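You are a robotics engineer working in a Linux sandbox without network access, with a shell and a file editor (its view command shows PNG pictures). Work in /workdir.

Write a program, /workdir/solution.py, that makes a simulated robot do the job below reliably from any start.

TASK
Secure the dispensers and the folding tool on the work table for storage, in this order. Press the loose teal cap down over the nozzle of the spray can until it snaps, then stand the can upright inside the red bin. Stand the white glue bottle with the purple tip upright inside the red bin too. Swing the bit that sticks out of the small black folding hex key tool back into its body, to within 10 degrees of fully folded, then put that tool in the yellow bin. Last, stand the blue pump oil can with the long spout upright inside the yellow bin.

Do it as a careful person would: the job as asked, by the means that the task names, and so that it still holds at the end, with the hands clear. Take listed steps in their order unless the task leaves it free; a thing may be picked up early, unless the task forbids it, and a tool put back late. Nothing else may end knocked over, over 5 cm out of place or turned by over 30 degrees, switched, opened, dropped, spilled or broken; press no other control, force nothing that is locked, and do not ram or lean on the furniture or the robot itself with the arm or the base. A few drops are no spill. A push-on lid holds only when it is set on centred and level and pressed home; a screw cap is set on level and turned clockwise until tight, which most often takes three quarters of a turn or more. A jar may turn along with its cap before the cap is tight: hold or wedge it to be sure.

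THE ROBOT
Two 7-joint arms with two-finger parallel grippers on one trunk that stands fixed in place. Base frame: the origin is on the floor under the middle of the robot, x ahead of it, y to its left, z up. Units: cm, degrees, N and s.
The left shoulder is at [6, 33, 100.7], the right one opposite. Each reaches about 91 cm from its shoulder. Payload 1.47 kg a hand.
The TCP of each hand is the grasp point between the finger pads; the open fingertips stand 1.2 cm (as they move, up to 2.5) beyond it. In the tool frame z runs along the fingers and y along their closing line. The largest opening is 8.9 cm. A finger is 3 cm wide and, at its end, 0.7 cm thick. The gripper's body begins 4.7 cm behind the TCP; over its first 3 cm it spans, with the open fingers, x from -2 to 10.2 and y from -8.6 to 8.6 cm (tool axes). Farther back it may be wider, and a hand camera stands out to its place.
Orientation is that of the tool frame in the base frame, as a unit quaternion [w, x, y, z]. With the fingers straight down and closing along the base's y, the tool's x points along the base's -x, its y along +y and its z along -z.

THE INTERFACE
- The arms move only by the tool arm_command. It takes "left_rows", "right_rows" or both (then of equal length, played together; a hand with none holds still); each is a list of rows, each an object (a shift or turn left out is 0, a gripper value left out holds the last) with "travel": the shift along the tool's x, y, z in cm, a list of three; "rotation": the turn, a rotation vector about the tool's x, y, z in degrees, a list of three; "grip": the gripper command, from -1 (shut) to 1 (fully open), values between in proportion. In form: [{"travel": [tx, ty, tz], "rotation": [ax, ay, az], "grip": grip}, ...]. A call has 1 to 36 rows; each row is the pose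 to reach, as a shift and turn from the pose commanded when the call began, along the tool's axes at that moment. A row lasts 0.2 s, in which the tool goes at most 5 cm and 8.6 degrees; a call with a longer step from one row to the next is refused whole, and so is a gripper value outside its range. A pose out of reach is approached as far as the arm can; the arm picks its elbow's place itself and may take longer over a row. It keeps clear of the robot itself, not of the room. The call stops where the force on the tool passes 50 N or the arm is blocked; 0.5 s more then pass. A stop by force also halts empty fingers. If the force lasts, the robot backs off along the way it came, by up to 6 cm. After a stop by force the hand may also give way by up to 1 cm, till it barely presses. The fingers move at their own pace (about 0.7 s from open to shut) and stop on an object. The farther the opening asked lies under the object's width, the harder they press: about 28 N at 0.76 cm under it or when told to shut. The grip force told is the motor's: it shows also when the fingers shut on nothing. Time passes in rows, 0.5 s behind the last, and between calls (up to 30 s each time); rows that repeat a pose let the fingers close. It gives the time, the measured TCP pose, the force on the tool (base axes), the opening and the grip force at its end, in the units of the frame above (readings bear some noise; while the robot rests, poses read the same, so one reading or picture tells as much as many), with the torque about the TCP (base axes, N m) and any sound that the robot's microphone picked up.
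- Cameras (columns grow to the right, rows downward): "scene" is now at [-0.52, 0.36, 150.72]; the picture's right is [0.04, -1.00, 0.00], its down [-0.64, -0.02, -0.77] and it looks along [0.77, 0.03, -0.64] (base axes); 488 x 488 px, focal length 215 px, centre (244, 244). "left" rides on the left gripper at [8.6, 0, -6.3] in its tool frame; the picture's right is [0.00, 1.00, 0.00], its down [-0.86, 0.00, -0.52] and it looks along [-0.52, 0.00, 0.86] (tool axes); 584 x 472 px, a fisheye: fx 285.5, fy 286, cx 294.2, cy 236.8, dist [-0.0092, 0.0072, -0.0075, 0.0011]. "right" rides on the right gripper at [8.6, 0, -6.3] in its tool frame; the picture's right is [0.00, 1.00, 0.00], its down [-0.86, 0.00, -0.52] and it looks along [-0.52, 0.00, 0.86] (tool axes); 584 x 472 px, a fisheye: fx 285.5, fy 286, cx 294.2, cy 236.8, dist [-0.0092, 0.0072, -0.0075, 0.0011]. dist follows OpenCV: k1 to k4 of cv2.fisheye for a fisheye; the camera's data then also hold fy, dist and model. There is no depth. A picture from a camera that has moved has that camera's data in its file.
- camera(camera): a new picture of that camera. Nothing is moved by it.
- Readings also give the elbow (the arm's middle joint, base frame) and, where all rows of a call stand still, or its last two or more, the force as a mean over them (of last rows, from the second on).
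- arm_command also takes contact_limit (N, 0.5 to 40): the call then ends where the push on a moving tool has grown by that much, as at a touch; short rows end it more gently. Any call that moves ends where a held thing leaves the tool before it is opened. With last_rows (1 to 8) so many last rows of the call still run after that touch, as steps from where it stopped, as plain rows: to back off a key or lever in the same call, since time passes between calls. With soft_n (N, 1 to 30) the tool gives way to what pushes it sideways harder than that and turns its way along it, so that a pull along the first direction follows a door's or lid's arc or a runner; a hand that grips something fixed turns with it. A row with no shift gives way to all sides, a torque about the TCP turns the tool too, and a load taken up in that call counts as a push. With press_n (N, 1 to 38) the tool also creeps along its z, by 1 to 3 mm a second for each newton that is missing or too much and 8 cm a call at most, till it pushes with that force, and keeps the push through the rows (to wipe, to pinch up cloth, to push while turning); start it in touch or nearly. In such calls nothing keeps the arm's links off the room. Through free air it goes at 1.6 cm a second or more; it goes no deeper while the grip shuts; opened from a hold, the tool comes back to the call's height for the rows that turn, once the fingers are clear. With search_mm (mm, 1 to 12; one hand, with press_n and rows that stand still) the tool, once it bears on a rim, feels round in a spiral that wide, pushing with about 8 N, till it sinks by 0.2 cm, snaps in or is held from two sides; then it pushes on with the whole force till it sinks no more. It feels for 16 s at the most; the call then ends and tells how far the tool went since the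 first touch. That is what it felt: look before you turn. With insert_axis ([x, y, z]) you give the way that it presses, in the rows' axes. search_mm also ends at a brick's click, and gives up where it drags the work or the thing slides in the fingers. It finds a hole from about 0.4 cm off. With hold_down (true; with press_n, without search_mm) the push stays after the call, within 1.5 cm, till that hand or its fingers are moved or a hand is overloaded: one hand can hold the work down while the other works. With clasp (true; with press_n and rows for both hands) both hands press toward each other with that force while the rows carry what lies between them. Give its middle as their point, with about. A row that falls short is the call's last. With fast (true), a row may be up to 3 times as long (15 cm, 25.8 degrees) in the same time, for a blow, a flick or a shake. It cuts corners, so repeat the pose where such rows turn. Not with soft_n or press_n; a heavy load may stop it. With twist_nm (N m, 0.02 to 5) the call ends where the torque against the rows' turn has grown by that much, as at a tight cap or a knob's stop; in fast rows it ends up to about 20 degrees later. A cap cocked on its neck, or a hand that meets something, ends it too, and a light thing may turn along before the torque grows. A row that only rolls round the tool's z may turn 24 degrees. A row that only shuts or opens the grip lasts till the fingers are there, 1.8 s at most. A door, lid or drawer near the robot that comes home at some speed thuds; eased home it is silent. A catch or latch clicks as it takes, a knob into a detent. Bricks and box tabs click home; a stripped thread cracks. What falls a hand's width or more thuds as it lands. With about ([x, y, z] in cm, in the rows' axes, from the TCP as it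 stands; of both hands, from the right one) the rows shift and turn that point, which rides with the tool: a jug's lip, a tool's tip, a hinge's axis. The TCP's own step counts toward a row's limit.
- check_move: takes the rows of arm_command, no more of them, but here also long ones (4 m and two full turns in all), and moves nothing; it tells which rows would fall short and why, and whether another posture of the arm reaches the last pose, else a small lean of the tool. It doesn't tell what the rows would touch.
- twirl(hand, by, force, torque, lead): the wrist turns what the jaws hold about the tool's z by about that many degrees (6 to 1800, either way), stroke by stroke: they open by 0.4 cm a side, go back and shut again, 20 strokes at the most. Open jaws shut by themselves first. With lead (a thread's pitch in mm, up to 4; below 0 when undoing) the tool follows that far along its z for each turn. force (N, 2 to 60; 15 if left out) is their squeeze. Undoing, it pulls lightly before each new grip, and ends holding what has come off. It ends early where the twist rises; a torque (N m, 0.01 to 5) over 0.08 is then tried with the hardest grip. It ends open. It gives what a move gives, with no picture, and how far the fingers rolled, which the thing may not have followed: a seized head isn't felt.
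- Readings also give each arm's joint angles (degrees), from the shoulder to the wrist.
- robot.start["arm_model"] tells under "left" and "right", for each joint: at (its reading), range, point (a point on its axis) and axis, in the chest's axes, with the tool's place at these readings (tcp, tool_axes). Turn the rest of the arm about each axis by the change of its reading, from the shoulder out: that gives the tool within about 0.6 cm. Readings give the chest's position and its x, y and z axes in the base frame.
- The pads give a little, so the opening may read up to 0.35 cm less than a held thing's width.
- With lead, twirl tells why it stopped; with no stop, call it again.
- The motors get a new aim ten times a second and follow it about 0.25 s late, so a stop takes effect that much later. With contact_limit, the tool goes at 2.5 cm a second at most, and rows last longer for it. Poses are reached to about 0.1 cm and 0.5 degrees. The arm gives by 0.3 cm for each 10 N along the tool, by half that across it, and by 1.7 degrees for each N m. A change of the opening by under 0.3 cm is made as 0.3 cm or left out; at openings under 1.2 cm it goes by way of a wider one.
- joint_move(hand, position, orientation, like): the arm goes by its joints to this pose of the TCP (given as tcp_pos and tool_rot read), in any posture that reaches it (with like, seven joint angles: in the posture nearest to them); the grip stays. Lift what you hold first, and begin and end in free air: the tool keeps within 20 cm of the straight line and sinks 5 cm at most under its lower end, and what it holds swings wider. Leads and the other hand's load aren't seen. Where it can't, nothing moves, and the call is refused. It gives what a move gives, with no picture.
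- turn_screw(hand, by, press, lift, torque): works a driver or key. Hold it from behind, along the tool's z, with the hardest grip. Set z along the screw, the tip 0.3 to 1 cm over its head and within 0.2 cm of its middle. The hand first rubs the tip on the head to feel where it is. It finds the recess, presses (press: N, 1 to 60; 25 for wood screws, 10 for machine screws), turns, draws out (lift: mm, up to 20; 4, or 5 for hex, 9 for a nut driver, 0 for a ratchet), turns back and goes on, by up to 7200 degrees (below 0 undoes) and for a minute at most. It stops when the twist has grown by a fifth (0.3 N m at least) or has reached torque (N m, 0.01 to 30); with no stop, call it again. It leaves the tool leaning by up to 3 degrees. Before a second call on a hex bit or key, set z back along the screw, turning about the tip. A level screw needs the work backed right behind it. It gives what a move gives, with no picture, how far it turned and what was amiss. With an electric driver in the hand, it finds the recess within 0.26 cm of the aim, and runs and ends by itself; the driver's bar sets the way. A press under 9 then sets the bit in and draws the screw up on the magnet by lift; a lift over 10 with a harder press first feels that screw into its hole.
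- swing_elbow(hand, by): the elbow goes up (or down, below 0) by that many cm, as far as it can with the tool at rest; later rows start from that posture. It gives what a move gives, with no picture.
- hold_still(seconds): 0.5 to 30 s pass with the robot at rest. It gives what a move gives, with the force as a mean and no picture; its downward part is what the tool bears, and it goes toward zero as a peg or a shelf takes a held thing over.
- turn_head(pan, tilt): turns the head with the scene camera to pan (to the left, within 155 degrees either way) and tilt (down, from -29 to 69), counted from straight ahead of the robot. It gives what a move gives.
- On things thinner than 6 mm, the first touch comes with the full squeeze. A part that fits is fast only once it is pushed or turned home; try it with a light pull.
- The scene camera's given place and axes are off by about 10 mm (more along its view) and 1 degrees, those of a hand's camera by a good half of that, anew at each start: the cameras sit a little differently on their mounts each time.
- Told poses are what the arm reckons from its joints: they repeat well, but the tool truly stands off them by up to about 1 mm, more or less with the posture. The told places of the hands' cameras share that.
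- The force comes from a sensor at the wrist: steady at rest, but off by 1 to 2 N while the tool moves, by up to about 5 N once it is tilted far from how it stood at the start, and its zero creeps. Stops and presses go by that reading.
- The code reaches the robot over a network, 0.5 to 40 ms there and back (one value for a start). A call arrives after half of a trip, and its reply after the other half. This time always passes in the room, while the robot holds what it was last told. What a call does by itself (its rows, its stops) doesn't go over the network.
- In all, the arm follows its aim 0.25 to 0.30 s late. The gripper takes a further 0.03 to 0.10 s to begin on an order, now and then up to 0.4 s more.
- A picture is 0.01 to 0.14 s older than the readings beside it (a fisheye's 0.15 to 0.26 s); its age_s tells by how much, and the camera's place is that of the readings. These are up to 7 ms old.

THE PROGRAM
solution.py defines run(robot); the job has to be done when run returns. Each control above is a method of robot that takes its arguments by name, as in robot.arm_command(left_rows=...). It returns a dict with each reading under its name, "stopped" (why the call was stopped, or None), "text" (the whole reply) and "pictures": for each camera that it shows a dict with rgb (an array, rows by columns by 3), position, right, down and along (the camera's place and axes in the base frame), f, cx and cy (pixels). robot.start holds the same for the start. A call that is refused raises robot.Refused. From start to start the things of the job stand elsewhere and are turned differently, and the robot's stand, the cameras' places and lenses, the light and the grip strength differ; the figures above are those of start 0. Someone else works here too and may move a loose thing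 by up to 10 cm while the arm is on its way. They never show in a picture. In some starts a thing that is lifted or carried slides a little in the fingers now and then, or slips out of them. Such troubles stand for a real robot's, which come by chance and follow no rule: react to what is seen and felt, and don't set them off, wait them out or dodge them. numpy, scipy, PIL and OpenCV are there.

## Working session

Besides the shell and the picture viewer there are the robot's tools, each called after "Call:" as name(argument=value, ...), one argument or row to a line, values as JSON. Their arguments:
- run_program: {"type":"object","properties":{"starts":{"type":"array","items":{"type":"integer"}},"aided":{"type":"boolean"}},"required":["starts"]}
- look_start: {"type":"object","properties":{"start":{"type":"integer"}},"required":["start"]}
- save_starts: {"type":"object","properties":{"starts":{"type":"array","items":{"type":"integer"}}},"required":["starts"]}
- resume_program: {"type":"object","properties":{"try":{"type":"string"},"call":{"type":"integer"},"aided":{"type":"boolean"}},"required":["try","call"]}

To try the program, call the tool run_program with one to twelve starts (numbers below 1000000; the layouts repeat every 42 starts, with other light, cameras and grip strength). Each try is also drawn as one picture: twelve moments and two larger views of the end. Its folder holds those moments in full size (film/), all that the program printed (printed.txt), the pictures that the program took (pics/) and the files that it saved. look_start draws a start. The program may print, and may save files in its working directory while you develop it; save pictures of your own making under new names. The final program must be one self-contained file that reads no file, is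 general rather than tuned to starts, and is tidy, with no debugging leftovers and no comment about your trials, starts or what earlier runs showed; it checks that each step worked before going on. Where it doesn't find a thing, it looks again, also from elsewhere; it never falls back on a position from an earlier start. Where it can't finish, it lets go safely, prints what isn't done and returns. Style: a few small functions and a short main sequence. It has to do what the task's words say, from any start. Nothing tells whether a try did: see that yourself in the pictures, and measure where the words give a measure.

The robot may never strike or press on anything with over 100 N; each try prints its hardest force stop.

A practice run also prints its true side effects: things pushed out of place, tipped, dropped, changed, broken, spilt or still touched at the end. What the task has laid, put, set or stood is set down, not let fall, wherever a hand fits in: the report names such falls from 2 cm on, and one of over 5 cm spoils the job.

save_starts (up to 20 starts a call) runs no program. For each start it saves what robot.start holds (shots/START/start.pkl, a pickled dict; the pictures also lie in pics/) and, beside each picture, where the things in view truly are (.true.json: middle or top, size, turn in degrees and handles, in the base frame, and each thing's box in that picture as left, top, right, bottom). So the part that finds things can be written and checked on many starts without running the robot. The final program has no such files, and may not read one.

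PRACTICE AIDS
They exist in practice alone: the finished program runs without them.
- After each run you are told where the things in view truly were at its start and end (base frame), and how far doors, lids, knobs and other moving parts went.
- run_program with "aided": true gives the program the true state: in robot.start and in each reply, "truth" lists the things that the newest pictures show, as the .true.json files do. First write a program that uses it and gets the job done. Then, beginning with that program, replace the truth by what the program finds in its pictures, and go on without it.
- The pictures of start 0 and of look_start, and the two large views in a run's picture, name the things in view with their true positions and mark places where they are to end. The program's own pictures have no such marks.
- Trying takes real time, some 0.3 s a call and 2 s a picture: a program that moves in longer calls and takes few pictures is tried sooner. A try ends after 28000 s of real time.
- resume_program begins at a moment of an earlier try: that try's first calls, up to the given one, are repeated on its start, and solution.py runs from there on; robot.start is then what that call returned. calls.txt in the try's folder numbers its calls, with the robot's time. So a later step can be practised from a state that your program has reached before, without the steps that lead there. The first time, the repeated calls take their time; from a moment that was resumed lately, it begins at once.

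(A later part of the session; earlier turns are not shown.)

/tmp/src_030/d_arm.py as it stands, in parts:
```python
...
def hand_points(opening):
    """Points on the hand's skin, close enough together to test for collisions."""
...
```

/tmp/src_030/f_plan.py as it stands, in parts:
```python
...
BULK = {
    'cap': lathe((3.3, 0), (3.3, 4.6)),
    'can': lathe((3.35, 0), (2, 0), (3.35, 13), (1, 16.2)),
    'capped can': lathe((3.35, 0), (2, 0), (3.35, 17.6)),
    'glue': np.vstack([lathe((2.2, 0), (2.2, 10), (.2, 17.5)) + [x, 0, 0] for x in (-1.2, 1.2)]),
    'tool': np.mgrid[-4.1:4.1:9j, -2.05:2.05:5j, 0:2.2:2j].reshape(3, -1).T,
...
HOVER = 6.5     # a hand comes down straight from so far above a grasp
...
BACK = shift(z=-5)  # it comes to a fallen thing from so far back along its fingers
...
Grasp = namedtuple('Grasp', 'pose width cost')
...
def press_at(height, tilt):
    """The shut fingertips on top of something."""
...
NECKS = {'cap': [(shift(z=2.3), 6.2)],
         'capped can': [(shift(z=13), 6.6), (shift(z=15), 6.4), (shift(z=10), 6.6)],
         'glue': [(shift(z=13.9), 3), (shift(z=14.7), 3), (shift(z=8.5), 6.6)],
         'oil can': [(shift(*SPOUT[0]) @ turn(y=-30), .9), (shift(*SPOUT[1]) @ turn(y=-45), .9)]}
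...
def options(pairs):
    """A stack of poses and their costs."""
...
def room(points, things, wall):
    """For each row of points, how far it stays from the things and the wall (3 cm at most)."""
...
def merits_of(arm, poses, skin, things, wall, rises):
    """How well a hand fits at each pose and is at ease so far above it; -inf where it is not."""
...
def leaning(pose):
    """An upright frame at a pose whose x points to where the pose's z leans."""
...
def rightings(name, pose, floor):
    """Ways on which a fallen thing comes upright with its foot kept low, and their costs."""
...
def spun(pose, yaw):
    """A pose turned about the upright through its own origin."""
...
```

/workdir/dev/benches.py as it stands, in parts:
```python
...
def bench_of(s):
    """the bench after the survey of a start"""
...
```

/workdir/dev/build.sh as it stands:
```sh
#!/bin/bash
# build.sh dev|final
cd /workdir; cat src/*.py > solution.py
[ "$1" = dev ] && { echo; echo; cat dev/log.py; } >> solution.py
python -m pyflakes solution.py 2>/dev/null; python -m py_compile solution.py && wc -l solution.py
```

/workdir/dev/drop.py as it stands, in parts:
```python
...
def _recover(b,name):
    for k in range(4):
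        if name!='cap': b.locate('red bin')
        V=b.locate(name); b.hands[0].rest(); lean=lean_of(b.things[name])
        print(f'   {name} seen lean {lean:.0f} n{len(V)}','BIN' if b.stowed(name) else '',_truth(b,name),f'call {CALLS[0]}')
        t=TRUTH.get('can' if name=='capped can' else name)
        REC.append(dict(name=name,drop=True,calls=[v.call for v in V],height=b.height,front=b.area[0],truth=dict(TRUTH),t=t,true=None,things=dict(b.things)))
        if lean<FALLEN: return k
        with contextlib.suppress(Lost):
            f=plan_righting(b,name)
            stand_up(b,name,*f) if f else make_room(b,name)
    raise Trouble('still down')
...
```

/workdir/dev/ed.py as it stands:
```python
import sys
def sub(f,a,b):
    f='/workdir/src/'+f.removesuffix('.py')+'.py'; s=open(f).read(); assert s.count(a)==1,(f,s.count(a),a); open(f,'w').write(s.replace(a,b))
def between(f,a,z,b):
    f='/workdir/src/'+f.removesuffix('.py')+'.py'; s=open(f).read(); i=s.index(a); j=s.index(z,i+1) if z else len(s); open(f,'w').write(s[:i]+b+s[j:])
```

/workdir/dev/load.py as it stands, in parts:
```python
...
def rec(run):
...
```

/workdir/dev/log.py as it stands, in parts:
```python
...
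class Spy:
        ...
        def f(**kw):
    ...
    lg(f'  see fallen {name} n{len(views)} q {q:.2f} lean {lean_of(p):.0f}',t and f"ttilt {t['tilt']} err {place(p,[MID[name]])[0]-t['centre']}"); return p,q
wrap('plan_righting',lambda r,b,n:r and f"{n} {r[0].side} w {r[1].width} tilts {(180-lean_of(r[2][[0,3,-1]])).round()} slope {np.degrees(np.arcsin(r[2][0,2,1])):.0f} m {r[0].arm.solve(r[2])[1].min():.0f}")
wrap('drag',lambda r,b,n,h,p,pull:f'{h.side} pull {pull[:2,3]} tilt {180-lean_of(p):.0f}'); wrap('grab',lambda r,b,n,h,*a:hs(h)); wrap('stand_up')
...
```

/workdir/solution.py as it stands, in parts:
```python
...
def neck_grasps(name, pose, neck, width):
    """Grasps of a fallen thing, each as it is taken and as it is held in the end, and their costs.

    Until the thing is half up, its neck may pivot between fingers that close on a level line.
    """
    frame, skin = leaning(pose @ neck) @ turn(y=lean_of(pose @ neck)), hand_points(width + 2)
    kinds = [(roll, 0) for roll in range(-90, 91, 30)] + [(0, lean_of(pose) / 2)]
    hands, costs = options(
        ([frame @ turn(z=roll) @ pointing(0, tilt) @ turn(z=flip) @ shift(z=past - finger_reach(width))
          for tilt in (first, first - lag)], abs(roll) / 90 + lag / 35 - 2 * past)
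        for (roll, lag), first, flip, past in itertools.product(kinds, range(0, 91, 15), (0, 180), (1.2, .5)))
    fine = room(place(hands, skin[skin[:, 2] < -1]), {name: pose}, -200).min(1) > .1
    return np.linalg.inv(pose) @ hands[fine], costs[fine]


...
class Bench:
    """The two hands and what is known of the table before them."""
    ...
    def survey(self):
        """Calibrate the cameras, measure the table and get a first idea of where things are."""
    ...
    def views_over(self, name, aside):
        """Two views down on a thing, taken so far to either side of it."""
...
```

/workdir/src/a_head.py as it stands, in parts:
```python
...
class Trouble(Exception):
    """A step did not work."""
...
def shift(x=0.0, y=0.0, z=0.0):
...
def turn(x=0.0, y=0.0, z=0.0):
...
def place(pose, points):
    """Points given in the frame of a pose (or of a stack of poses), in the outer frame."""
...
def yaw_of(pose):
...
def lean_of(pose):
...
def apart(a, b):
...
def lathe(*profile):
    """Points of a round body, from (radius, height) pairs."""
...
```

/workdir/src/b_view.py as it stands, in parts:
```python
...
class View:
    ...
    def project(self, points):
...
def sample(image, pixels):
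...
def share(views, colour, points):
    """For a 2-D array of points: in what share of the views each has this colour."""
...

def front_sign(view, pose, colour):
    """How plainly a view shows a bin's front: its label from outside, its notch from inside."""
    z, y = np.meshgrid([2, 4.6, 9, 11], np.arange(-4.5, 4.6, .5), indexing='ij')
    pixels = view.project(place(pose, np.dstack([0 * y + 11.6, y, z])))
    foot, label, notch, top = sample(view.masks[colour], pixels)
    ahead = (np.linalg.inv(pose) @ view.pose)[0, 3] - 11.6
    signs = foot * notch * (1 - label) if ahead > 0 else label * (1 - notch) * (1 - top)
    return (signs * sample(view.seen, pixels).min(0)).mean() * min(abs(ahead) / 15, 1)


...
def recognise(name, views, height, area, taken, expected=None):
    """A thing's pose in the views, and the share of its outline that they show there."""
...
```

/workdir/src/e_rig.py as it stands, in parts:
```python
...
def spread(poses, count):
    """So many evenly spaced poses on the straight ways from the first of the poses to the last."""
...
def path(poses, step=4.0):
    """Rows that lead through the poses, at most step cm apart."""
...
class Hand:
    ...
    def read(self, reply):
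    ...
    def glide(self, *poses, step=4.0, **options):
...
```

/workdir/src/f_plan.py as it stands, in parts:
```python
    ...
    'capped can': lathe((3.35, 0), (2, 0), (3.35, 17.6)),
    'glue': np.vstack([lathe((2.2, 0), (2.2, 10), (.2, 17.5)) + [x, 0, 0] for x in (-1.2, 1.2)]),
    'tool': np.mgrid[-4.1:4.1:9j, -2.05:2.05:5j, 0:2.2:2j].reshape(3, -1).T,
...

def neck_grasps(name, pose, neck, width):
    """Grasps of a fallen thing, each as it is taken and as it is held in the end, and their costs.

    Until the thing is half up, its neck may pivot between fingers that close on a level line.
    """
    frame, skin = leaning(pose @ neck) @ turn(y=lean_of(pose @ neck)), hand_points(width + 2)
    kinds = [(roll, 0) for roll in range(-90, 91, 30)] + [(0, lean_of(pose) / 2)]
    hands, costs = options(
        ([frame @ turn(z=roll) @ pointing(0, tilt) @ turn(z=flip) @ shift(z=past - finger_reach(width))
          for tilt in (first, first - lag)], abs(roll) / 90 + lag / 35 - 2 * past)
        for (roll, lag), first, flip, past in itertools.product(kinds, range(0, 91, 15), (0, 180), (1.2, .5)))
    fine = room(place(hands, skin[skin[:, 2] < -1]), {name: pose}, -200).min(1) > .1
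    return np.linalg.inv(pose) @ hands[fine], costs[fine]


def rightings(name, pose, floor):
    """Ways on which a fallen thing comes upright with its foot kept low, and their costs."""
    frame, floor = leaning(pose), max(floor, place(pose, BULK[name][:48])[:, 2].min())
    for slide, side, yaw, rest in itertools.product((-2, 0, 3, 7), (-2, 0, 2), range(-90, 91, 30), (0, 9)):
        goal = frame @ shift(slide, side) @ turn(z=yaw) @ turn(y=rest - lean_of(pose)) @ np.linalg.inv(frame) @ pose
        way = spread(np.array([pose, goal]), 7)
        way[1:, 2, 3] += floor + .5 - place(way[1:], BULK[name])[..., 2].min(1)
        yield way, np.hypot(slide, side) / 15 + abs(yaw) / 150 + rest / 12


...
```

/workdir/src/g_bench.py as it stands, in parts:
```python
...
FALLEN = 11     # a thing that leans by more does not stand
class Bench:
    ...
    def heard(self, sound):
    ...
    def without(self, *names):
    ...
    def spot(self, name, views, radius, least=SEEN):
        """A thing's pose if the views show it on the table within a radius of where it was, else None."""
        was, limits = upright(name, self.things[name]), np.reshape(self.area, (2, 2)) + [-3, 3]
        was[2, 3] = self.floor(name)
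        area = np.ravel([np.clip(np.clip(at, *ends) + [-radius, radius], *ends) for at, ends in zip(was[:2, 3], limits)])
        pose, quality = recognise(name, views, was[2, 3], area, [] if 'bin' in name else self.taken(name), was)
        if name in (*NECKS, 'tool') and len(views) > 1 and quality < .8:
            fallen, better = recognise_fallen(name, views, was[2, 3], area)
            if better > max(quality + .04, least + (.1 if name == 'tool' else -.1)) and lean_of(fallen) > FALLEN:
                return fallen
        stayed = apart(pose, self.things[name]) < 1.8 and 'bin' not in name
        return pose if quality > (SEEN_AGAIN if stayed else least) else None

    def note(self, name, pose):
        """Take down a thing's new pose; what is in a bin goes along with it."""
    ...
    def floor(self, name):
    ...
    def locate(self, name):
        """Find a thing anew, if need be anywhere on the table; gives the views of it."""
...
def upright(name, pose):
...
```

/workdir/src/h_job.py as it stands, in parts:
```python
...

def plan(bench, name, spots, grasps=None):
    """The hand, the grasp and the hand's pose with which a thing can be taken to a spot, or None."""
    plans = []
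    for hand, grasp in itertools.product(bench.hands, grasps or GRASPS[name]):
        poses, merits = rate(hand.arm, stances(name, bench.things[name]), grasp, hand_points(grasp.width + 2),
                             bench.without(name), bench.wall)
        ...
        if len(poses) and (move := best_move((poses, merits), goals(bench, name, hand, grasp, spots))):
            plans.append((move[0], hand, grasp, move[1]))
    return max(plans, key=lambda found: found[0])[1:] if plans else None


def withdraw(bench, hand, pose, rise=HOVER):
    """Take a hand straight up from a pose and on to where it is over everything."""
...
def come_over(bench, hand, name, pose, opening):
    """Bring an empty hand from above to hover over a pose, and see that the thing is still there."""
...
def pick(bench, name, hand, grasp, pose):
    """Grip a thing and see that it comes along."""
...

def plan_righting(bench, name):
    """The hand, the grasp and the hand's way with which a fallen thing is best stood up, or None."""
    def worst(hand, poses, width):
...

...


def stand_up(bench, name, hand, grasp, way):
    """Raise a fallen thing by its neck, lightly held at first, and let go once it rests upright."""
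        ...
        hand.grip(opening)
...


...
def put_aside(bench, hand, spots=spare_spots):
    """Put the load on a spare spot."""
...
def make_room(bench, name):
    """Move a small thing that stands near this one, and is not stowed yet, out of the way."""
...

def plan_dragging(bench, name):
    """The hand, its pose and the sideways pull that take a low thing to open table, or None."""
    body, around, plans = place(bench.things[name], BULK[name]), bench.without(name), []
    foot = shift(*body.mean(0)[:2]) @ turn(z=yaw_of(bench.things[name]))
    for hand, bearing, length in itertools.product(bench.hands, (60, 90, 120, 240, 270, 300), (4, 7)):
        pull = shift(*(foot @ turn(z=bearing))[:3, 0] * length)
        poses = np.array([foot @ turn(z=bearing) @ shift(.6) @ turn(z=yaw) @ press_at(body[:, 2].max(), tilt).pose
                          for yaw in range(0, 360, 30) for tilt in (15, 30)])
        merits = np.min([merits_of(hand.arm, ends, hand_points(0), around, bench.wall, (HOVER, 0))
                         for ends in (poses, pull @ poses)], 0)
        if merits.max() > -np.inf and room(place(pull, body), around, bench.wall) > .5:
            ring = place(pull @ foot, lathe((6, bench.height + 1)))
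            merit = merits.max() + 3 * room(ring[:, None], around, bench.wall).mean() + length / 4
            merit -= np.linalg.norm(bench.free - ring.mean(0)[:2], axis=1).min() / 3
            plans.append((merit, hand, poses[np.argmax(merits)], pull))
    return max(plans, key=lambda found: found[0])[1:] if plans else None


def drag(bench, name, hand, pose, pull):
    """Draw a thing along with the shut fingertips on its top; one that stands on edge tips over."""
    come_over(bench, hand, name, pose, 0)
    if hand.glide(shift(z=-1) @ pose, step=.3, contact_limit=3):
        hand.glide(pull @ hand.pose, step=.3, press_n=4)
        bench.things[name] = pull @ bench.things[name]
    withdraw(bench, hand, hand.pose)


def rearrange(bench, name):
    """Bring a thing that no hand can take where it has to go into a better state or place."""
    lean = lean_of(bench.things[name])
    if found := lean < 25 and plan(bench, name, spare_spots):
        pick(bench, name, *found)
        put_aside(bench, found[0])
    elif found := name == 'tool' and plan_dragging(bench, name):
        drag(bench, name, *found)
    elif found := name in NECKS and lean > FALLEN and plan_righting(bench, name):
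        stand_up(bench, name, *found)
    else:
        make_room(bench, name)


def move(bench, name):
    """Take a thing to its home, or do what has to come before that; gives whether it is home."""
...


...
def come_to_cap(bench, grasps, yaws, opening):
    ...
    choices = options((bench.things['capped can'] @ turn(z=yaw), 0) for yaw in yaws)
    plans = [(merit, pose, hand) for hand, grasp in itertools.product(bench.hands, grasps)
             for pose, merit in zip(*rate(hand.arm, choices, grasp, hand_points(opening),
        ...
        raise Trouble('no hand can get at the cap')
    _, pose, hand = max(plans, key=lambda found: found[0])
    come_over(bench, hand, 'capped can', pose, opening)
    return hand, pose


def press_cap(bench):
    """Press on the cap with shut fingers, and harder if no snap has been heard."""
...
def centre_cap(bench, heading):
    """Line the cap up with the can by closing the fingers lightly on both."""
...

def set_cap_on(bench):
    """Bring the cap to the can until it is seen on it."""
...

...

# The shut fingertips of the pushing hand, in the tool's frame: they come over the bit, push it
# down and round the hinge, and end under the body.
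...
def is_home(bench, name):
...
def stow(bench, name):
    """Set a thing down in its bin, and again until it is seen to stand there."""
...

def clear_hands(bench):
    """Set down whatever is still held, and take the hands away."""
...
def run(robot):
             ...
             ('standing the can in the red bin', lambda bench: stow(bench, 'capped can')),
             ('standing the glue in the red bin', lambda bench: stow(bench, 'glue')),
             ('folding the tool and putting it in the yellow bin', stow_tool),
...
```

View /tmp/m.png

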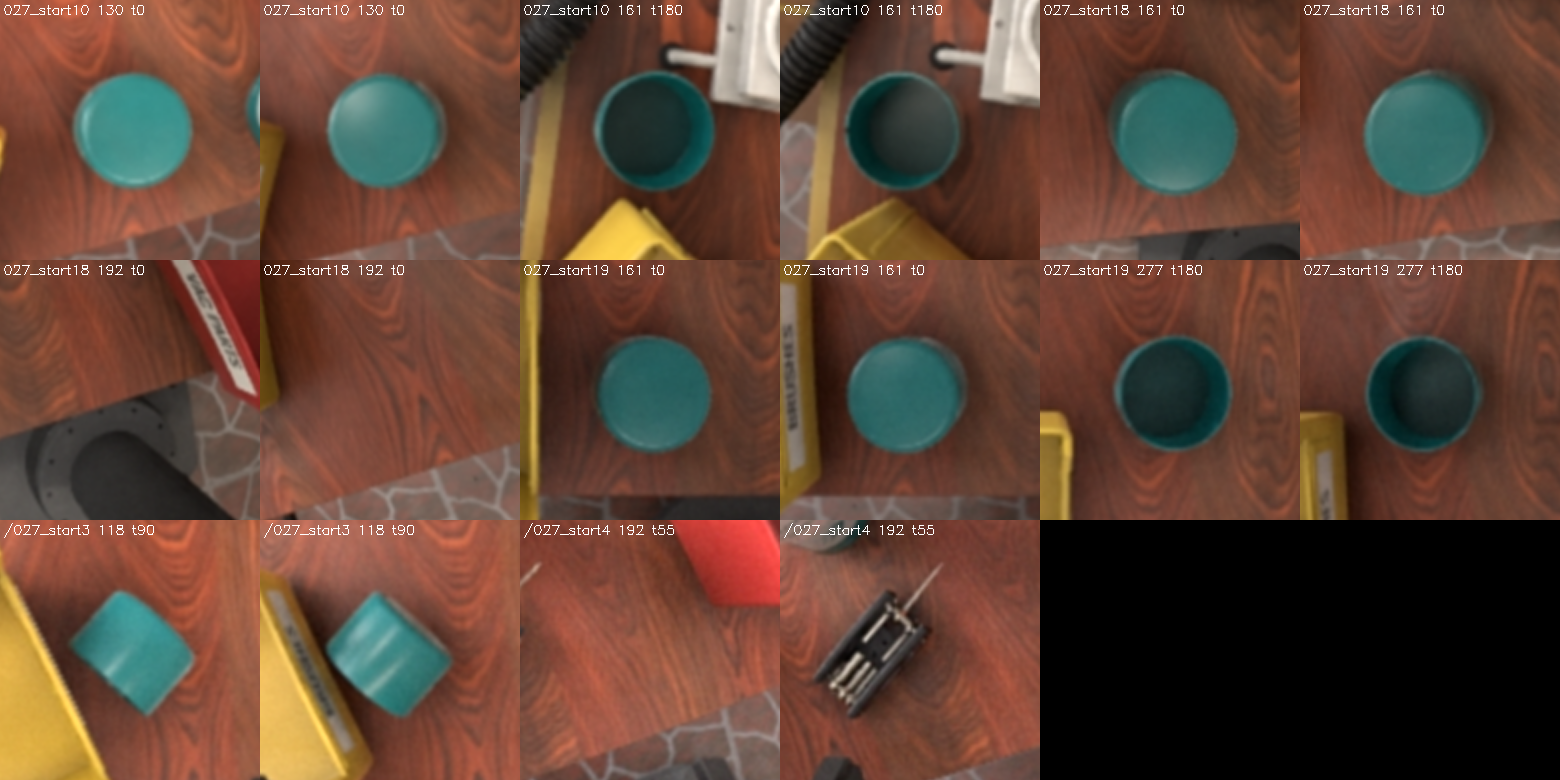

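```bash
cd /workdir; cat > /tmp/e4.py <<'E'
exec(open('/workdir/dev/ed.py').read())
sub('b_view',"def front_sign(",'''def hollow_sign(views, pose):
    """How much less teal the middle of the cap looks than its rim, as it does upside down."""
    rings = place(pose, [lathe((1, 2.3)), lathe((2.9, 4.3))])
    middle, rim = np.mean([sample(view.rgb, view.project(rings)) @ [-1, 1, 0] for view in views], (0, 2))
    return 1 - middle / max(rim, .01)


def front_sign(''')
sub('g_bench',"""        stayed = apart(pose, self.things[name]) < 1.8 and 'bin' not in name
""","""        stayed = apart(pose, self.things[name]) < 1.8 and 'bin' not in name
        if name == 'cap' and len(views) > 1 and hollow_sign(views, pose) > .3:
            pose = pose @ shift(z=4.6) @ turn(y=-179)
""")
sub('f_plan',"lathe((2.2, 0), (2.2, 10), (.2, 17.5))","lathe((2.2, 0), (1, 0), (2.2, 10), (.2, 17.5))")
sub('f_plan',"""    kinds = [(roll, 0)""","""    tilts = np.arange(0, 91, 15) + rest_of(pose)
    kinds = [(roll, 0)""")
sub('f_plan',"itertools.product(kinds, range(0, 91, 15), (0, 180)","itertools.product(kinds, tilts, (0, 180)")
sub('f_plan',"def neck_grasps(",'''def rest_of(pose):
    """The lean that one move leaves a fallen thing with: from upside down it comes only to its side."""
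    return 90 if lean_of(pose) > 135 else 0


def neck_grasps(''')
sub('f_plan',"""        goal = frame @ shift(slide, side) @ turn(z=yaw) @ turn(y=rest - lean_of(pose)) @ np.linalg.inv(frame) @ pose
""","""        rise = turn(y=rest_of(pose) + rest - lean_of(pose))
        goal = frame @ shift(slide, side) @ turn(z=yaw) @ rise @ np.linalg.inv(frame) @ pose
""")
sub('f_plan',"place(pose, BULK[name][:48])[:, 2].min())","place(pose, BULK[name])[:, 2].min())")
between('h_job','def plan_dragging(','def move(','''def plan_dragging(bench, name):
    """The hand, its pose and the pull that take a lying thing to open table, or None.

    The tool is pulled across its length, so that it tips over if it stands on edge; a round thing
    is pulled along it, so that it does not roll away.
    """
    pose, around, plans = bench.things[name], bench.without(name), []
    body = place(pose, BULK[name])
    middle = body.mean(0)
    foot = shift(*middle[:2]) @ turn(z=yaw_of(pose) + 90 if name == 'tool' else yaw_of(leaning(pose)))
    top = min(body[:, 2].max(), middle[2] + 4)
    bearings = range(0, 360, 30) if name == 'glue' else (-30, 0, 30, 150, 180, 210)
    for hand, bearing, length in itertools.product(bench.hands, bearings, (4, 7)):
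        frame = foot @ turn(z=bearing)
        pull = shift(*frame[:3, 0] * length)
        poses = np.array([frame @ shift(.6) @ turn(z=yaw) @ press_at(top, tilt).pose
                          for yaw in range(0, 360, 30) for tilt in (15, 30)])
        merits = np.min([merits_of(hand.arm, ends, hand_points(0), around, bench.wall, (HOVER, 0))
                         for ends in (poses, pull @ poses)], 0)
        if merits.max() > -np.inf and room(place(pull, body), around, bench.wall) > .5:
            ring = place(pull @ foot, lathe((6 if name == 'tool' else 11, bench.height + 1)))
            merit = merits.max() + 3 * room(ring[:, None], around, bench.wall).mean() + length / 4
            merit -= np.linalg.norm(bench.free - ring.mean(0)[:2], axis=1).min() / 3
            merit -= max(bench.area[0] + 12 - ring[:, 0].mean(), 0)
            plans.append((merit, hand, poses[np.argmax(merits)], pull))
    return max(plans, key=lambda found: found[0])[1:] if plans else None


def drag(bench, name, hand, pose, pull):
    """Draw a thing along with the shut fingertips on its top."""
    come_over(bench, hand, name, pose, 0)
    if hand.glide(shift(z=-1.5) @ pose, step=.3, contact_limit=3):
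        hand.glide(pull @ hand.pose, step=.3, press_n=4)
        bench.things[name] = pull @ bench.things[name]
    withdraw(bench, hand, hand.pose)


def rearrange(bench, name):
    """Bring a thing that no hand can take where it has to go into a better state or place."""
    lean = lean_of(bench.things[name])
    if found := lean < 25 and plan(bench, name, spare_spots):
        pick(bench, name, *found)
        put_aside(bench, found[0])
    elif found := name in NECKS and lean > FALLEN and plan_righting(bench, name):
        stand_up(bench, name, *found)
    elif found := (name in ('tool', 'cap') or lean > 65) and plan_dragging(bench, name):
        drag(bench, name, *found)
    else:
        make_room(bench, name)


''')
sub('h_job',"(name in ('tool', 'cap') or lean > 65)","(name == 'tool' or lean > 65)")
between('h_job','def set_cap_on(','# The shut fingertips of the pushing','''def cap_is_on(bench):
    """Look whether the cap is on the can, and take the two down as one thing or as two."""
    if 'capped can' in bench.things:
        bench.things['can'] = bench.things['cap'] = bench.things.pop('capped can')
    views = bench.locate('can')
    if share(views, 'teal', place(bench.things['can'], [lathe((2, 15), (2, 17))])).mean() > .6:
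        del bench.things['cap']
        bench.things['capped can'] = bench.things.pop('can')
    return 'capped can' in bench.things


def cap_can(bench):
    """Set the cap on the can and press it until it snaps."""
    presses = 0
    for _ in range(16):
        with contextlib.suppress(Lost):
            if not cap_is_on(bench):
                bench.locate('cap')
                move(bench, 'cap')
                continue
            if presses:
                centre_cap(bench, 90 * presses + 45)
            press_cap(bench)
            if bench.heard('snap'):
                return
            presses += 1
    raise Trouble('the cap could not be snapped on the can')


''')
sub('h_job',"def clear_hands(",'''def stow_glue(bench):
    """Stow the glue, and see that the can beside it has stayed upright."""
    stow(bench, 'glue')
    bench.locate('capped can')
    if not is_home(bench, 'capped can'):
        stow(bench, 'capped can')


def clear_hands(''')
sub('h_job',"lambda bench: stow(bench, 'glue'))","stow_glue)")
E
python /tmp/e4.py; cat > dev/t_cap.py <<'E'
exec(open('/workdir/dev/benches.py').read())
for d in sorted(glob.glob('/workdir/runs/027_*')+glob.glob('/workdir/runs/030_*')+glob.glob('/workdir/runs/026_*')):
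    if not os.path.exists(d+'/rec.pkl'): continue
    run=d.split('/')[-1]; REC,views=rec(run); seen=set(); b=bench_of(int(run.split('start')[1]))
    for r in REC:
        t=r['truth'].get('cap')
        if r['name']!='cap' or not t or len(r['calls'])>4 or len(r['calls'])<2 or tuple(t['centre']) in seen or t['centre'][2]>80 or r.get('fallen'): continue
        seen.add(tuple(t['centre'])); b.things['cap']=shift(t['centre'][0]+3,t['centre'][1],b.height); V=views(r)[:2]
        p=b.spot('cap',V,15); q=recognise('cap',V,b.height,np.ravel([[c-15,c+15] for c in t['centre'][:2]]),[b.things['can']])
        print(run,t['tilt'],f"q {q[1]:.2f} hollow {hollow_sign(V,q[0]):.2f}",p is not None and f"lean {lean_of(p):.0f} err {place(p,[(0,0,2.3)])[0]-t['centre']}",end=' ')
        if p is not None and lean_of(p)>FALLEN:
            if lean_of(p)>135: p[:2,3]=b.area[0]+12,18
            b.things['cap']=p; f=plan_righting(b,'cap')
            print(f and f"{f[0].side} tilts {(180-lean_of(f[2][[0,3,-1]])).round()} ends {lean_of(f[2][-1]@np.linalg.inv(f[1].pose)):.0f} z {place(f[2]@np.linalg.inv(f[1].pose),BULK['cap'])[...,2].min(1)-b.height}",end='')
        print(flush=True)
E
python dev/t_cap.py
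```

```text
026_start0 0 q 0.90 hollow -0.17 lean 0 err [-0.14  0.17  0.09] 
026_start14 0 q 0.87 hollow -0.17 lean 0 err [-0.02  0.14  0.02] 
026_start17 0 q 0.61 hollow -0.09 lean 25 err [-0.7   0.1  -0.22] None
026_start18 0 q 0.77 hollow -0.16 lean 14 err [-0.27  0.19 -0.03] left tilts [ 1.  8. 15.] ends 0 z [-0.78  0.5   0.5   0.5   0.5   0.5   0.5 ]
026_start19 0 q 0.88 hollow -0.21 lean 0 err [-0.09  0.01  0.05] 
026_start20 0 q 0.90 hollow -0.22 lean 0 err [ 0.09 -0.08  0.12] 
026_start21 0 q 0.88 hollow -0.26 lean 0 err [0.02 0.02 0.11] 
026_start22 0 q 0.81 hollow -0.26 lean 0 err [-0.05  0.03  0.12] 
026_start23 0 q 0.90 hollow -0.28 lean 0 err [0.12 0.06 0.14] 
026_start24 0 q 0.90 hollow -0.16 lean 0 err [0.06 0.01 0.11] 
027_start10 0 q 0.90 hollow -0.14 lean 0 err [0.06 0.04 0.28] 
027_start10 180 q 0.75 hollow 0.66 lean 179 err [-0.   -0.08  0.28] None
027_start18 0 q 0.76 hollow -0.17 lean 0 err [ 0.02 -0.02  0.03] 
027_start19 0 q 0.81 hollow -0.21 lean 0 err [-0.09  0.07  0.05] 
027_start19 0 q 0.90 hollow -0.11 lean 0 err [-0.08  0.07  0.05] 
027_start19 0 q 0.87 hollow -0.12 lean 0 err [-0.03  0.12  0.05] 
027_start19 180 q 0.87 hollow 0.53 lean 179 err [-0.18  0.04  0.05] None
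027_start3 0 q 0.90 hollow -0.17 lean 0 err [-0.08 -0.03  0.06] 
027_start3 90 q 0.52 hollow -1.45 lean 89 err [-0.23  0.02  0.09] None
027_start4 0 q 0.87 hollow -0.23 lean 0 err [-0.14  0.08  0.13] 
027_start9 0 q 0.06 hollow 18.24 False 
030_start1 0 q 0.90 hollow -0.21 lean 0 err [-0.07  0.07  0.14] 
030_start16 0 q 0.90 hollow -0.21 lean 0 err [0.03 0.17 0.11] 
030_start2 0 q 0.85 hollow -0.21 lean 0 err [-0.01  0.04  0.09] 
030_start21 0 q 0.89 hollow -0.27 lean 0 err [-0.05  0.02  0.11] 
030_start25 0 q 0.88 hollow -0.19 lean 0 err [-0.04  0.1   0.09] 
030_start26 0 q 0.86 hollow -0.14 lean 0 err [-0.14 -0.14 -0.05] 
030_start28 0 q 0.88 hollow -0.20 lean 0 err [-0.06  0.01  0.09] 
030_start6 0 q 0.79 hollow -0.15 lean 0 err [-0.03  0.02  0.03] 
030_start7 0 q 0.88 hollow -0.21 lean 0 err [-0.02  0.08  0.18] 
```

```bash
cd /workdir; cat > /tmp/e5.py <<'E'
exec(open('/workdir/dev/ed.py').read())
sub('g_bench',"""            if better > max(quality + .04, least + (.1 if name == 'tool' else -.1)) and lean_of(fallen) > FALLEN:
""","""            plain = better > max(quality + .04, least + (.1 if name == 'tool' else -.1))
            if plain and lean_of(fallen) > (50 if name == 'cap' else FALLEN):
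""")
E
python /tmp/e5.py; cat > dev/t_cap2.py <<'E'
exec(open('/workdir/dev/benches.py').read())
rng=np.random.default_rng(0)
for s in map(int,sys.argv[1:]):
    b=bench_of(s); H=b.height
    for k in range(6):
        while True:
            xy=b.things['can'][:2,3]+rng.normal(0,8,2)
            if xy[0]>b.area[0]+4 and room(np.array([[[*xy,H+1]]]),b.without('cap'),b.wall)[0]>2.99 and room(place(shift(*xy,H+1),lathe((3.5,0))),b.without('cap'),b.wall)>0: break
        p=shift(*xy,H+4.6)@turn(y=-179) if k%2 else shift(*xy,H+3.25)@turn(z=rng.uniform(0,360))@turn(y=90)@shift(z=-2.3)
        b.things['cap']=p; f=plan_righting(b,'cap'); gap=room(place(p,BULK['cap']),b.without('cap'),b.wall)
        print(s,f"lean {lean_of(p):.0f} dir {yaw_of(leaning(p)):4.0f} at {xy-[b.area[0],0]} gap {gap:.1f}",f and f"{f[0].side} tilts {(180-lean_of(f[2][[0,3,-1]])).round()} ends {lean_of(f[2][-1]@np.linalg.inv(f[1].pose)):.0f} dir {yaw_of(leaning(f[2][-1]@np.linalg.inv(f[1].pose))):.0f}",'' if f else ('drag',bool(plan_dragging(b,'cap'))),flush=True)
E
python dev/t_cap2.py 1 3 10 16 19
```

```text
1 lean 90 dir   10 at [ 9.54 12.87] gap 1.6 left tilts [30. 30. 15.] ends 0 dir 5 
1 lean 179 dir  180 at [17.17 -0.79] gap 1.2 None ('drag', True)
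1 lean 90 dir  138 at [ 9.05 11.76] gap 0.6 None ('drag', True)
1 lean 179 dir  180 at [12.51 16.48] gap 2.8 right tilts [44. 13. 45.] ends 90 dir 120 
1 lean 90 dir   30 at [17.91 20.21] gap 0.5 left tilts [15. 15. 30.] ends 0 dir -148 
1 lean 179 dir  180 at [ 4.17 17.2 ] gap 3.0 right tilts [59. 20. 21.] ends 99 dir 150 
3 lean 90 dir   38 at [14.22 18.23] gap 0.1 left tilts [15. 16. 30.] ends 0 dir 72 
3 lean 179 dir  180 at [11.69  8.22] gap 0.5 None ('drag', True)
3 lean 90 dir  -26 at [ 8.31 23.52] gap 3.0 left tilts [30. 30. 15.] ends 0 dir -33 
3 lean 179 dir  180 at [16.26  9.7 ] gap 0.7 None ('drag', True)
3 lean 90 dir  -64 at [11.91 14.45] gap 0.6 None ('drag', True)
3 lean 179 dir  180 at [ 7.68 21.08] gap 2.2 None ('drag', True)
10 lean 90 dir -134 at [ 8.06 17.33] gap 0.5 None ('drag', True)
10 lean 179 dir  180 at [ 14.39 -12.18] gap 0.9 None ('drag', True)
10 lean 90 dir  146 at [15.02  9.46] gap 0.7 None ('drag', True)
10 lean 179 dir  180 at [19.72  6.35] gap 3.0 None ('drag', True)
10 lean 90 dir  -68 at [13.73  7.13] gap 1.4 None ('drag', True)
10 lean 179 dir  180 at [13.42 -8.73] gap 3.0 None ('drag', True)
16 lean 90 dir  142 at [5.73 9.5 ] gap 3.0 right tilts [45. 45.  0.] ends 0 dir 162 
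16 lean 179 dir  180 at [10.26 15.71] gap 3.0 right tilts [59. 46. 41.] ends 90 dir -90 
16 lean 90 dir  -82 at [22.77  4.19] gap 1.9 None ('drag', True)
16 lean 179 dir  180 at [27.22 -5.67] gap 3.0 None ('drag', True)
16 lean 90 dir  -31 at [32.55 -1.7 ] gap 3.0 None ('drag', True)
16 lean 179 dir  180 at [ 7.13 29.12] gap 3.0 left tilts [29. 25. 56.] ends 99 dir 150 
19 lean 90 dir  -76 at [15.7  17.55] gap 0.5 None ('drag', False)
19 lean 179 dir  180 at [ 4.91 25.61] gap 0.7 None ('drag', True)
19 lean 90 dir  175 at [28.1  16.17] gap 3.0 left tilts [ 0. 19. 45.] ends 0 dir 52 
19 lean 179 dir  180 at [15.34 17.86] gap 0.2 None ('drag', True)
19 lean 90 dir -159 at [10.03  6.69] gap 0.5 None ('drag', True)
19 lean 179 dir  180 at [ 9.56 30.47] gap 3.0 left tilts [29. 20. 56.] ends 99 dir 180 
```

```bash
cd /workdir; cat > /tmp/e6.py <<'E'
exec(open('/workdir/dev/ed.py').read())
sub('g_bench',"""        if name == 'cap' and len(views) > 1 and hollow_sign(views, pose) > .3:
            pose = pose @ shift(z=4.6) @ turn(y=-179)
""","")
between('h_job','def plan_righting(','def stand_up(','''def righting_plans(bench, name, pose):
    """Ways to stand up a thing that lies at a pose: their merit, the hand, its grasp and its way."""
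    def worst(hand, poses, width):
        """For each row of poses, the merit of its worst."""
        flat, skin = poses.reshape(-1, 4, 4), hand_points(width + 1.2)
        merits = merits_of(hand.arm, flat, skin, around, bench.wall, (0,)) - flat[:, 2, 2]
        merits[place(flat, skin[::3])[..., 2].min(1) < bench.height + .2] = -np.inf
        return merits.reshape(poses.shape[:2]).min(1)

    around, starts = bench.without(name), []
    ways, costs = options(rightings(name, pose, bench.floor(name)))
    gaps, inset = room(place(ways[:, 2:], BULK[name]), around, bench.wall), ways[:, -1, 0, 3] - bench.area[0]
    costs += 2 * np.maximum(1.5 - gaps, 0).mean(1) + np.maximum(9 - inset, 0) / 3 + 9 * (inset < 4)
    ways, costs = (x[np.argsort(costs + 9 * (gaps[:, -1] < .3))[:50]] for x in (ways, costs))
    for hand, (rank, (neck, width)) in itertools.product(bench.hands, enumerate(NECKS[name])):
        grasps, extra = neck_grasps(name, pose, neck, width)
        first = pose @ grasps[:, 0]
        merits = worst(hand, np.stack([first, first @ BACK, shift(z=HOVER) @ first @ BACK], 1), width)
        starts += [(merit, hand, grasp, width) for merit, grasp in zip(merits - extra - rank / 2, grasps)
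                   if merit > -np.inf]
    for merit, hand, grasp, width in sorted(starts, key=lambda found: -found[0])[:50]:
        poses = ways @ spread(grasp, 4)[[0, 1, 2, 3, 3, 3, 3]]
        merits = merit + worst(hand, np.concatenate([poses, poses[:, -1:] @ BACK], 1), width) - costs
        yield merits.max(), hand, Grasp(grasp[1], width, 0), poses[np.argmax(merits)]


def plan_righting(bench, name, *poses):
    return best_of(found for pose in poses for found in righting_plans(bench, name, pose))


''')
sub('h_job',"def plan(bench",'''def best_of(plans):
    """Of plans that begin with their merit, the rest of the best one; None if none will do."""
    merit, *rest = max(plans, key=lambda found: found[0], default=[-np.inf])
    return rest if merit > -np.inf else None


def plan(bench''')
sub('h_job',"""move[1]))
    return max(plans, key=lambda found: found[0])[1:] if plans else None""","""move[1]))
    return best_of(plans)""")
sub('h_job',"""pull))
    return max(plans, key=lambda found: found[0])[1:] if plans else None""","""pull))
    return best_of(plans)""")
sub('h_job',"lean > FALLEN and plan_righting(bench, name):","lean > FALLEN and plan_righting(bench, name, bench.things[name]):")
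sub('h_job',"""    plans = [(merit, pose, hand) for""","""    plans = [(merit, hand, pose) for""")
sub('h_job',"""    _, pose, hand = max(plans, key=lambda found: found[0])
""","""    hand, pose = best_of(plans)
""")
sub('h_job',"def cap_is_on(",'''def fetch_cap(bench):
    """Bring the cap to the can; one that is upside down is first laid on its side."""
    views, pose = bench.locate('cap'), bench.things['cap']
    upturned = [pose @ turn(z=yaw) @ shift(z=4.6) @ turn(y=179) for yaw in range(0, 360, 45)]
    if lean_of(pose) > FALLEN or hollow_sign(views, pose) < .25:
        move(bench, 'cap')
    elif found := plan_righting(bench, 'cap', *upturned):
        stand_up(bench, 'cap', *found)
    else:
        rearrange(bench, 'cap')


def cap_is_on(''')
sub('h_job',"""                bench.locate('cap')
                move(bench, 'cap')
""","""                fetch_cap(bench)
""")
E
python /tmp/e6.py; sed -i "s/wrap('plan_righting',lambda r,b,n:/wrap('plan_righting',lambda r,b,n,*a:/" dev/log.py
sed -i "s/f=plan_righting(b,name)/rearrange(b,name)/; /stand_up(b,name,\*f) if f/d" dev/drop.py
python - <<'E'
s=open('/workdir/dev/t_cap2.py').read()
s=s.replace("b.things['cap']=p; f=plan_righting(b,'cap');","b.things['cap']=p; t=time.time(); f=plan_righting(b,'cap',*([spun(p,y) for y in range(0,360,45)] if k%2 else [p]));").replace("'' if f else","f'{time.time()-t:.0f}s' if f else")
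open('/workdir/dev/t_cap2.py','w').write(s)
E
python dev/t_cap2.py 1 3 10 16 19 | grep 179
```

```text
1 lean 179 dir  180 at [17.17 -0.79] gap 1.2 None ('drag', True)
1 lean 179 dir  180 at [12.51 16.48] gap 2.8 left tilts [29. 25. 60.] ends 90 dir -135 48s
1 lean 179 dir  180 at [ 4.17 17.2 ] gap 3.0 left tilts [14. 30. 75.] ends 90 dir 45 46s
3 lean 179 dir  180 at [11.69  8.22] gap 0.5 None ('drag', True)
3 lean 179 dir  180 at [16.26  9.7 ] gap 0.7 left tilts [ 1. 44.  0.] ends 90 dir 75 22s
3 lean 179 dir  180 at [ 7.68 21.08] gap 2.2 None ('drag', True)
10 lean 179 dir  180 at [ 14.39 -12.18] gap 0.9 None ('drag', True)
10 lean 179 dir  180 at [19.72  6.35] gap 3.0 left tilts [14. 59. 15.] ends 90 dir 90 14s
10 lean 179 dir  180 at [13.42 -8.73] gap 3.0 None ('drag', True)
16 lean 179 dir  180 at [10.26 15.71] gap 3.0 left tilts [29. 17. 60.] ends 90 dir 60 42s
16 lean 179 dir  180 at [27.22 -5.67] gap 3.0 None ('drag', True)
16 lean 179 dir  180 at [ 7.13 29.12] gap 3.0 left tilts [59. 40. 41.] ends 90 dir 165 36s
19 lean 179 dir  180 at [ 4.91 25.61] gap 0.7 None ('drag', True)
19 lean 179 dir  180 at [15.34 17.86] gap 0.2 left tilts [29. 74. 30.] ends 90 dir 75 8s
19 lean 179 dir  180 at [ 9.56 30.47] gap 3.0 left tilts [29. 20. 56.] ends 99 dir 180 33s
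```

```bash
cd /workdir; cat > /tmp/e7.py <<'E'
exec(open('/workdir/dev/ed.py').read())
sub('f_plan',"+ [(0, lean_of(pose) / 2)]","+ [(0, lean_of(pose) / 2)] * (name != 'cap')")
E
python /tmp/e7.py; cat > dev/drop4.py <<'E'

# experiment: lay the cap on its side or upside down, then cap the can
def _lay(b):
    for k in range(2):
        b.locate('cap'); pose=b.things['cap']
        f=plan_righting(b,'cap',*[pose@turn(z=yaw)@shift(z=4.6)@turn(y=179) for yaw in range(0,360,90)])
        if f: stand_up(b,'cap',*f); return True
        rearrange(b,'cap')
_su=stand_up
def stand_up(b,name,*a):
    _su(b,name,*a); b.views_over(name,6.5); t=TRUTH.get('can' if name=='capped can' else name); print('   stood',name,t['tilt'],t['centre'],'call',CALLS[0])
def _run(robot):
    b=Bench(robot); b.survey()
    try:
        if _lay(b) and int(abs(b.things['glue'][1,3])*1000)%2:
            b.locate('cap'); p=b.things['cap']@shift(z=4.6)@turn(y=180); f=plan_righting(b,'cap',p)
            if f: stand_up(b,'cap',*f)
        print('go'); cap_can(b); print('snapped')
    except Trouble as e: print('trouble',e)
    clear_hands(b)
E
dev/build.sh dev; cat dev/drop4.py >> solution.py
```

```text
1728 solution.py
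```

Call:
run_program(
  starts=[3,9,10,19],
  aided=true,
)

```text
start 3: the program ran to its end; ended at 418 s after 246 calls; force stops 0; side effects: contact cleaner/cap on the floor; picture: runs/031_start3/film.png
truly, at the start (base frame, cm): contact cleaner can middle [53.8, 13.2, 79.6], turned -88.0 degrees; glue bottle middle [65.5, -27.8, 80.2], turned -102.0 degrees; folding hex key tool middle [70.9, 14.0, 72.6], turned -122.0 degrees; parts bin middle [58.3, 44.1, 77.7], turned 23.0 degrees; oil can middle [59.9, -47.2, 80.8], turned -8.0 degrees; parts bin middle [61.0, -7.9, 77.7], turned 163.0 degrees
truly, at the end (base frame, cm): contact cleaner can middle [53.8, 13.2, 79.6], turned -88.0 degrees; parts bin top [61.0, -7.9, 71.9], turned 163.0 degrees; glue bottle middle [65.5, -27.8, 80.2], turned -102.0 degrees; fold-out cross-head bit middle [75.3, 11.0, 72.5], turned to 178.0 degrees (shut 0.0, open 180.0); folding hex key tool middle [70.9, 14.0, 72.6], turned -122.0 degrees; parts bin middle [58.3, 44.1, 77.7], turned 23.0 degrees; oil can middle [59.9, -47.2, 80.8], turned -8.0 degrees; parts bin top [58.3, 44.1, 71.9], turned 23.0 degrees; grey fan plug middle [55.0, -72.5, 93.0], turned 180.0 degrees
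truly, parts that move: fold-out cross-head bit turns from 0 (shut) to 180 (open) degrees: 178 at the start, 178 to 178 on the way, 178 at the end; six millimetre hex key turns from 0 (shut) to 180 (open) degrees: 0 at the start, 0 to 0 on the way, 0 at the end; five millimetre hex key turns from 0 (shut) to 180 (open) degrees: 0 at the start, 0 to 0 on the way, 0 at the end; two millimetre hex key turns from 0 (shut) to 180 (open) degrees: 0 at the start, 0 to 0 on the way, 0 at the end; fan rotor turns from 0 (shut) to 360 (open) degrees: -0 at the start, -0 to -0 on the way, -0 at the end; hand vacuum switch turns from -11 (shut) to 11 (open) degrees: -11 at the start, -11 to -11 on the way, -11 at the end; four millimetre hex key turns from 0 (shut) to 180 (open) degrees: 0 at the start, 0 to 0 on the way, 0 at the end; three millimetre hex key turns from 0 (shut) to 180 (open) degrees: 0 at the start, 0 to 0 on the way, 0 at the end
   stood cap 90 [65.0, 21.9, 74.7] call 90
go
   stood cap 90 [61.8, 17.7, 74.7] call 148
trouble the cap cannot be found

start 9: the program ran to its end; ended at 536 s after 326 calls; force stops 0; side effects: none; picture: runs/031_start9/film.png
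truly, at the start (base frame, cm): contact cleaner can middle [51.4, 12.7, 79.6], turned -137.0 degrees; glue bottle middle [59.7, -26.9, 80.2], turned -22.0 degrees; folding hex key tool middle [65.7, 17.4, 72.6], turned 167.0 degrees; parts bin middle [56.2, 45.2, 77.7], turned 0.0 degrees; oil can middle [58.2, -52.8, 80.8], turned 71.0 degrees; parts bin top [56.2, 45.2, 71.9], turned 0.0 degrees; lid middle [52.0, 23.0, 73.8], turned 90.0 degrees; parts bin middle [58.0, -10.0, 77.7], turned 180.0 degrees
truly, at the end (base frame, cm): contact cleaner can middle [51.4, 12.7, 79.6], turned -137.0 degrees; parts bin top [58.0, -10.0, 71.9], turned 180.0 degrees; glue bottle middle [59.7, -26.9, 80.2], turned -22.0 degrees; fold-out cross-head bit middle [64.3, 12.3, 72.5], turned to 178.0 degrees (shut 0.0, open 180.0); folding hex key tool middle [65.7, 17.4, 72.6], turned 167.0 degrees; parts bin middle [56.8, 47.2, 77.7], turned 10.0 degrees; oil can middle [58.2, -52.8, 80.8], turned 71.0 degrees; grey fan plug middle [50.0, -72.5, 93.0], turned 180.0 degrees; lid middle [51.4, 12.7, 86.8], turned 167.0 degrees
truly, parts that move: fold-out cross-head bit turns from 0 (shut) to 180 (open) degrees: 178 at the start, 178 to 178 on the way, 178 at the end; six millimetre hex key turns from 0 (shut) to 180 (open) degrees: 0 at the start, 0 to 0 on the way, 0 at the end; five millimetre hex key turns from 0 (shut) to 180 (open) degrees: 0 at the start, 0 to 0 on the way, 0 at the end; three millimetre hex key turns from 0 (shut) to 180 (open) degrees: 0 at the start, 0 to 0 on the way, 0 at the end; two millimetre hex key turns from 0 (shut) to 180 (open) degrees: 0 at the start, 0 to 0 on the way, 0 at the end; hand vacuum switch turns from -11 (shut) to 11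 (open) degrees: -11 at the start, -11 to -11 on the way, -11 at the end; dust cup release button slides from 0 (shut) to 3 (open) mm: -0 at the start, -0 to -0 on the way, -0 at the end; fan rotor turns from 0 (shut) to 360 (open) degrees: -0 at the start, -0 to -0 on the way, -0 at the end
   stood cap 90 [71.9, 3.5, 74.7] call 90
go
   stood cap 173 [79.0, 21.1, 74.2] call 148
   stood cap 94 [80.1, 21.5, 74.9] call 182
   stood cap 12 [80.8, 22.2, 74.4] call 244
snapped

start 10: the program ran to its end; ended at 189 s after 123 calls; force stops 0; side effects: none; picture: runs/031_start10/film.png
truly, at the start (base frame, cm): contact cleaner can middle [60.2, 6.7, 79.6], turned 130.0 degrees; parts bin top [65.2, -8.8, 71.9], turned 82.0 degrees; glue bottle middle [58.9, -36.7, 80.2], turned 79.0 degrees; folding hex key tool middle [71.9, 18.1, 72.6], turned -45.0 degrees; parts bin middle [64.1, 38.6, 77.7], turned -33.0 degrees; oil can middle [74.0, -32.8, 80.8], turned 100.0 degrees; parts bin top [64.1, 38.6, 71.9], turned -33.0 degrees; parts bin middle [65.2, -8.8, 77.7], turned 82.0 degrees
truly, at the end (base frame, cm): contact cleaner can middle [60.2, 6.7, 79.6], turned 130.0 degrees; parts bin top [65.2, -8.8, 71.9], turned 82.0 degrees; glue bottle middle [58.9, -36.7, 80.2], turned 79.0 degrees; fold-out cross-head bit middle [75.8, 21.7, 72.5], turned to 178.0 degrees (shut 0.0, open 180.0); folding hex key tool middle [71.9, 18.1, 72.6], turned -45.0 degrees; parts bin middle [64.1, 38.6, 77.7], turned -33.0 degrees; oil can middle [74.0, -32.8, 80.8], turned 100.0 degrees; parts bin top [64.1, 38.6, 71.9], turned -33.0 degrees
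truly, parts that move: fold-out cross-head bit turns from 0 (shut) to 180 (open) degrees: 178 at the start, 178 to 178 on the way, 178 at the end; six millimetre hex key turns from 0 (shut) to 180 (open) degrees: 0 at the start, 0 to 0 on the way, 0 at the end; four millimetre hex key turns from 0 (shut) to 180 (open) degrees: 0 at the start, 0 to 0 on the way, 0 at the end; five millimetre hex key turns from 0 (shut) to 180 (open) degrees: 0 at the start, 0 to 0 on the way, 0 at the end; three millimetre hex key turns from 0 (shut) to 180 (open) degrees: 0 at the start, 0 to 0 on the way, 0 at the end; two millimetre hex key turns from 0 (shut) to 180 (open) degrees: 0 at the start, 0 to 0 on the way, 0 at the end
go
snapped

start 19: the program ran to its end; ended at 859 s after 477 calls; force stops 0; side effects: vac plug was pushed out of place; picture: runs/031_start19/film.png
truly, at the start (base frame, cm): contact cleaner can middle [47.8, 18.7, 79.6], turned 33.0 degrees; parts bin top [53.0, 0.0, 71.9], turned -180.0 degrees; glue bottle middle [52.0, -18.1, 80.2], turned 98.0 degrees; folding hex key tool middle [59.9, 24.3, 72.6], turned -62.0 degrees; parts bin middle [48.4, 51.1, 77.7], turned 0.0 degrees; oil can middle [68.2, -44.8, 80.8], turned 1.0 degrees; parts bin top [48.4, 51.1, 71.9], turned 0.0 degrees; lid middle [47.0, 33.0, 73.8], turned 90.0 degrees; parts bin middle [53.0, 0.0, 77.7], turned -180.0 degrees; six millimetre hex key middle [58.3, 22.8, 72.7], turned to 0.0 degrees (shut 0.0, open 180.0); spare nozzle wheel middle [51.0, -8.2, 72.4], turned -180.0 degrees; spare nozzle wheel middle [56.5, -7.5, 72.4], turned -180.0 degrees
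truly, at the end (base frame, cm): contact cleaner can middle [47.8, 18.7, 79.6], turned 33.0 degrees; parts bin top [53.0, 0.0, 71.9], turned -180.0 degrees; glue bottle middle [52.0, -18.1, 80.2], turned 98.0 degrees; fold-out cross-head bit middle [64.7, 26.6, 72.5], turned to 178.0 degrees (shut 0.0, open 180.0); folding hex key tool middle [59.9, 24.3, 72.6], turned -62.0 degrees; parts bin middle [48.4, 51.2, 77.7], turned 0.0 degrees; oil can middle [68.2, -44.8, 80.8], turned 1.0 degrees; grey fan plug middle [45.0, -62.5, 93.0], turned -180.0 degrees; lid middle [47.8, 18.7, 86.8], turned -88.0 degrees
truly, parts that move: six millimetre hex key turns from 0 (shut) to 180 (open) degrees: 0 at the start, 0 to 0 on the way, 0 at the end; fold-out cross-head bit turns from 0 (shut) to 180 (open) degrees: 178 at the start, 178 to 178 on the way, 178 at the end; five millimetre hex key turns from 0 (shut) to 180 (open) degrees: 0 at the start, 0 to 0 on the way, 0 at the end; fan rotor turns from 0 (shut) to 360 (open) degrees: -0 at the start, -0 to -0 on the way, -0 at the end; four millimetre hex key turns from 0 (shut) to 180 (open) degrees: 0 at the start, 0 to 0 on the way, 0 at the end; two millimetre hex key turns from 0 (shut) to 180 (open) degrees: 0 at the start, 0 to 0 on the way, 0 at the end; three millimetre hex key turns from 0 (shut) to 180 (open) degrees: 0 at the start, 0 to 0 on the way, 0 at the end; dust cup release button slides from 0 (shut) to 3 (open) mm: -0 at the start, -0 to -0 on the way, -0 at the end
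   stood cap 90 [44.8, 33.8, 74.7] call 72
go
   stood cap 90 [68.7, 23.1, 74.7] call 154
   stood cap 154 [70.0, 24.3, 74.9] call 190
   stood cap 90 [74.8, 17.9, 74.7] call 241
   stood cap 180 [77.0, 15.8, 73.8] call 303
   stood cap 90 [77.9, 13.8, 74.7] call 337
   stood cap 92 [77.0, 9.9, 74.8] call 395
   stood cap 0 [76.9, 7.8, 73.8] call 433
snapped
```

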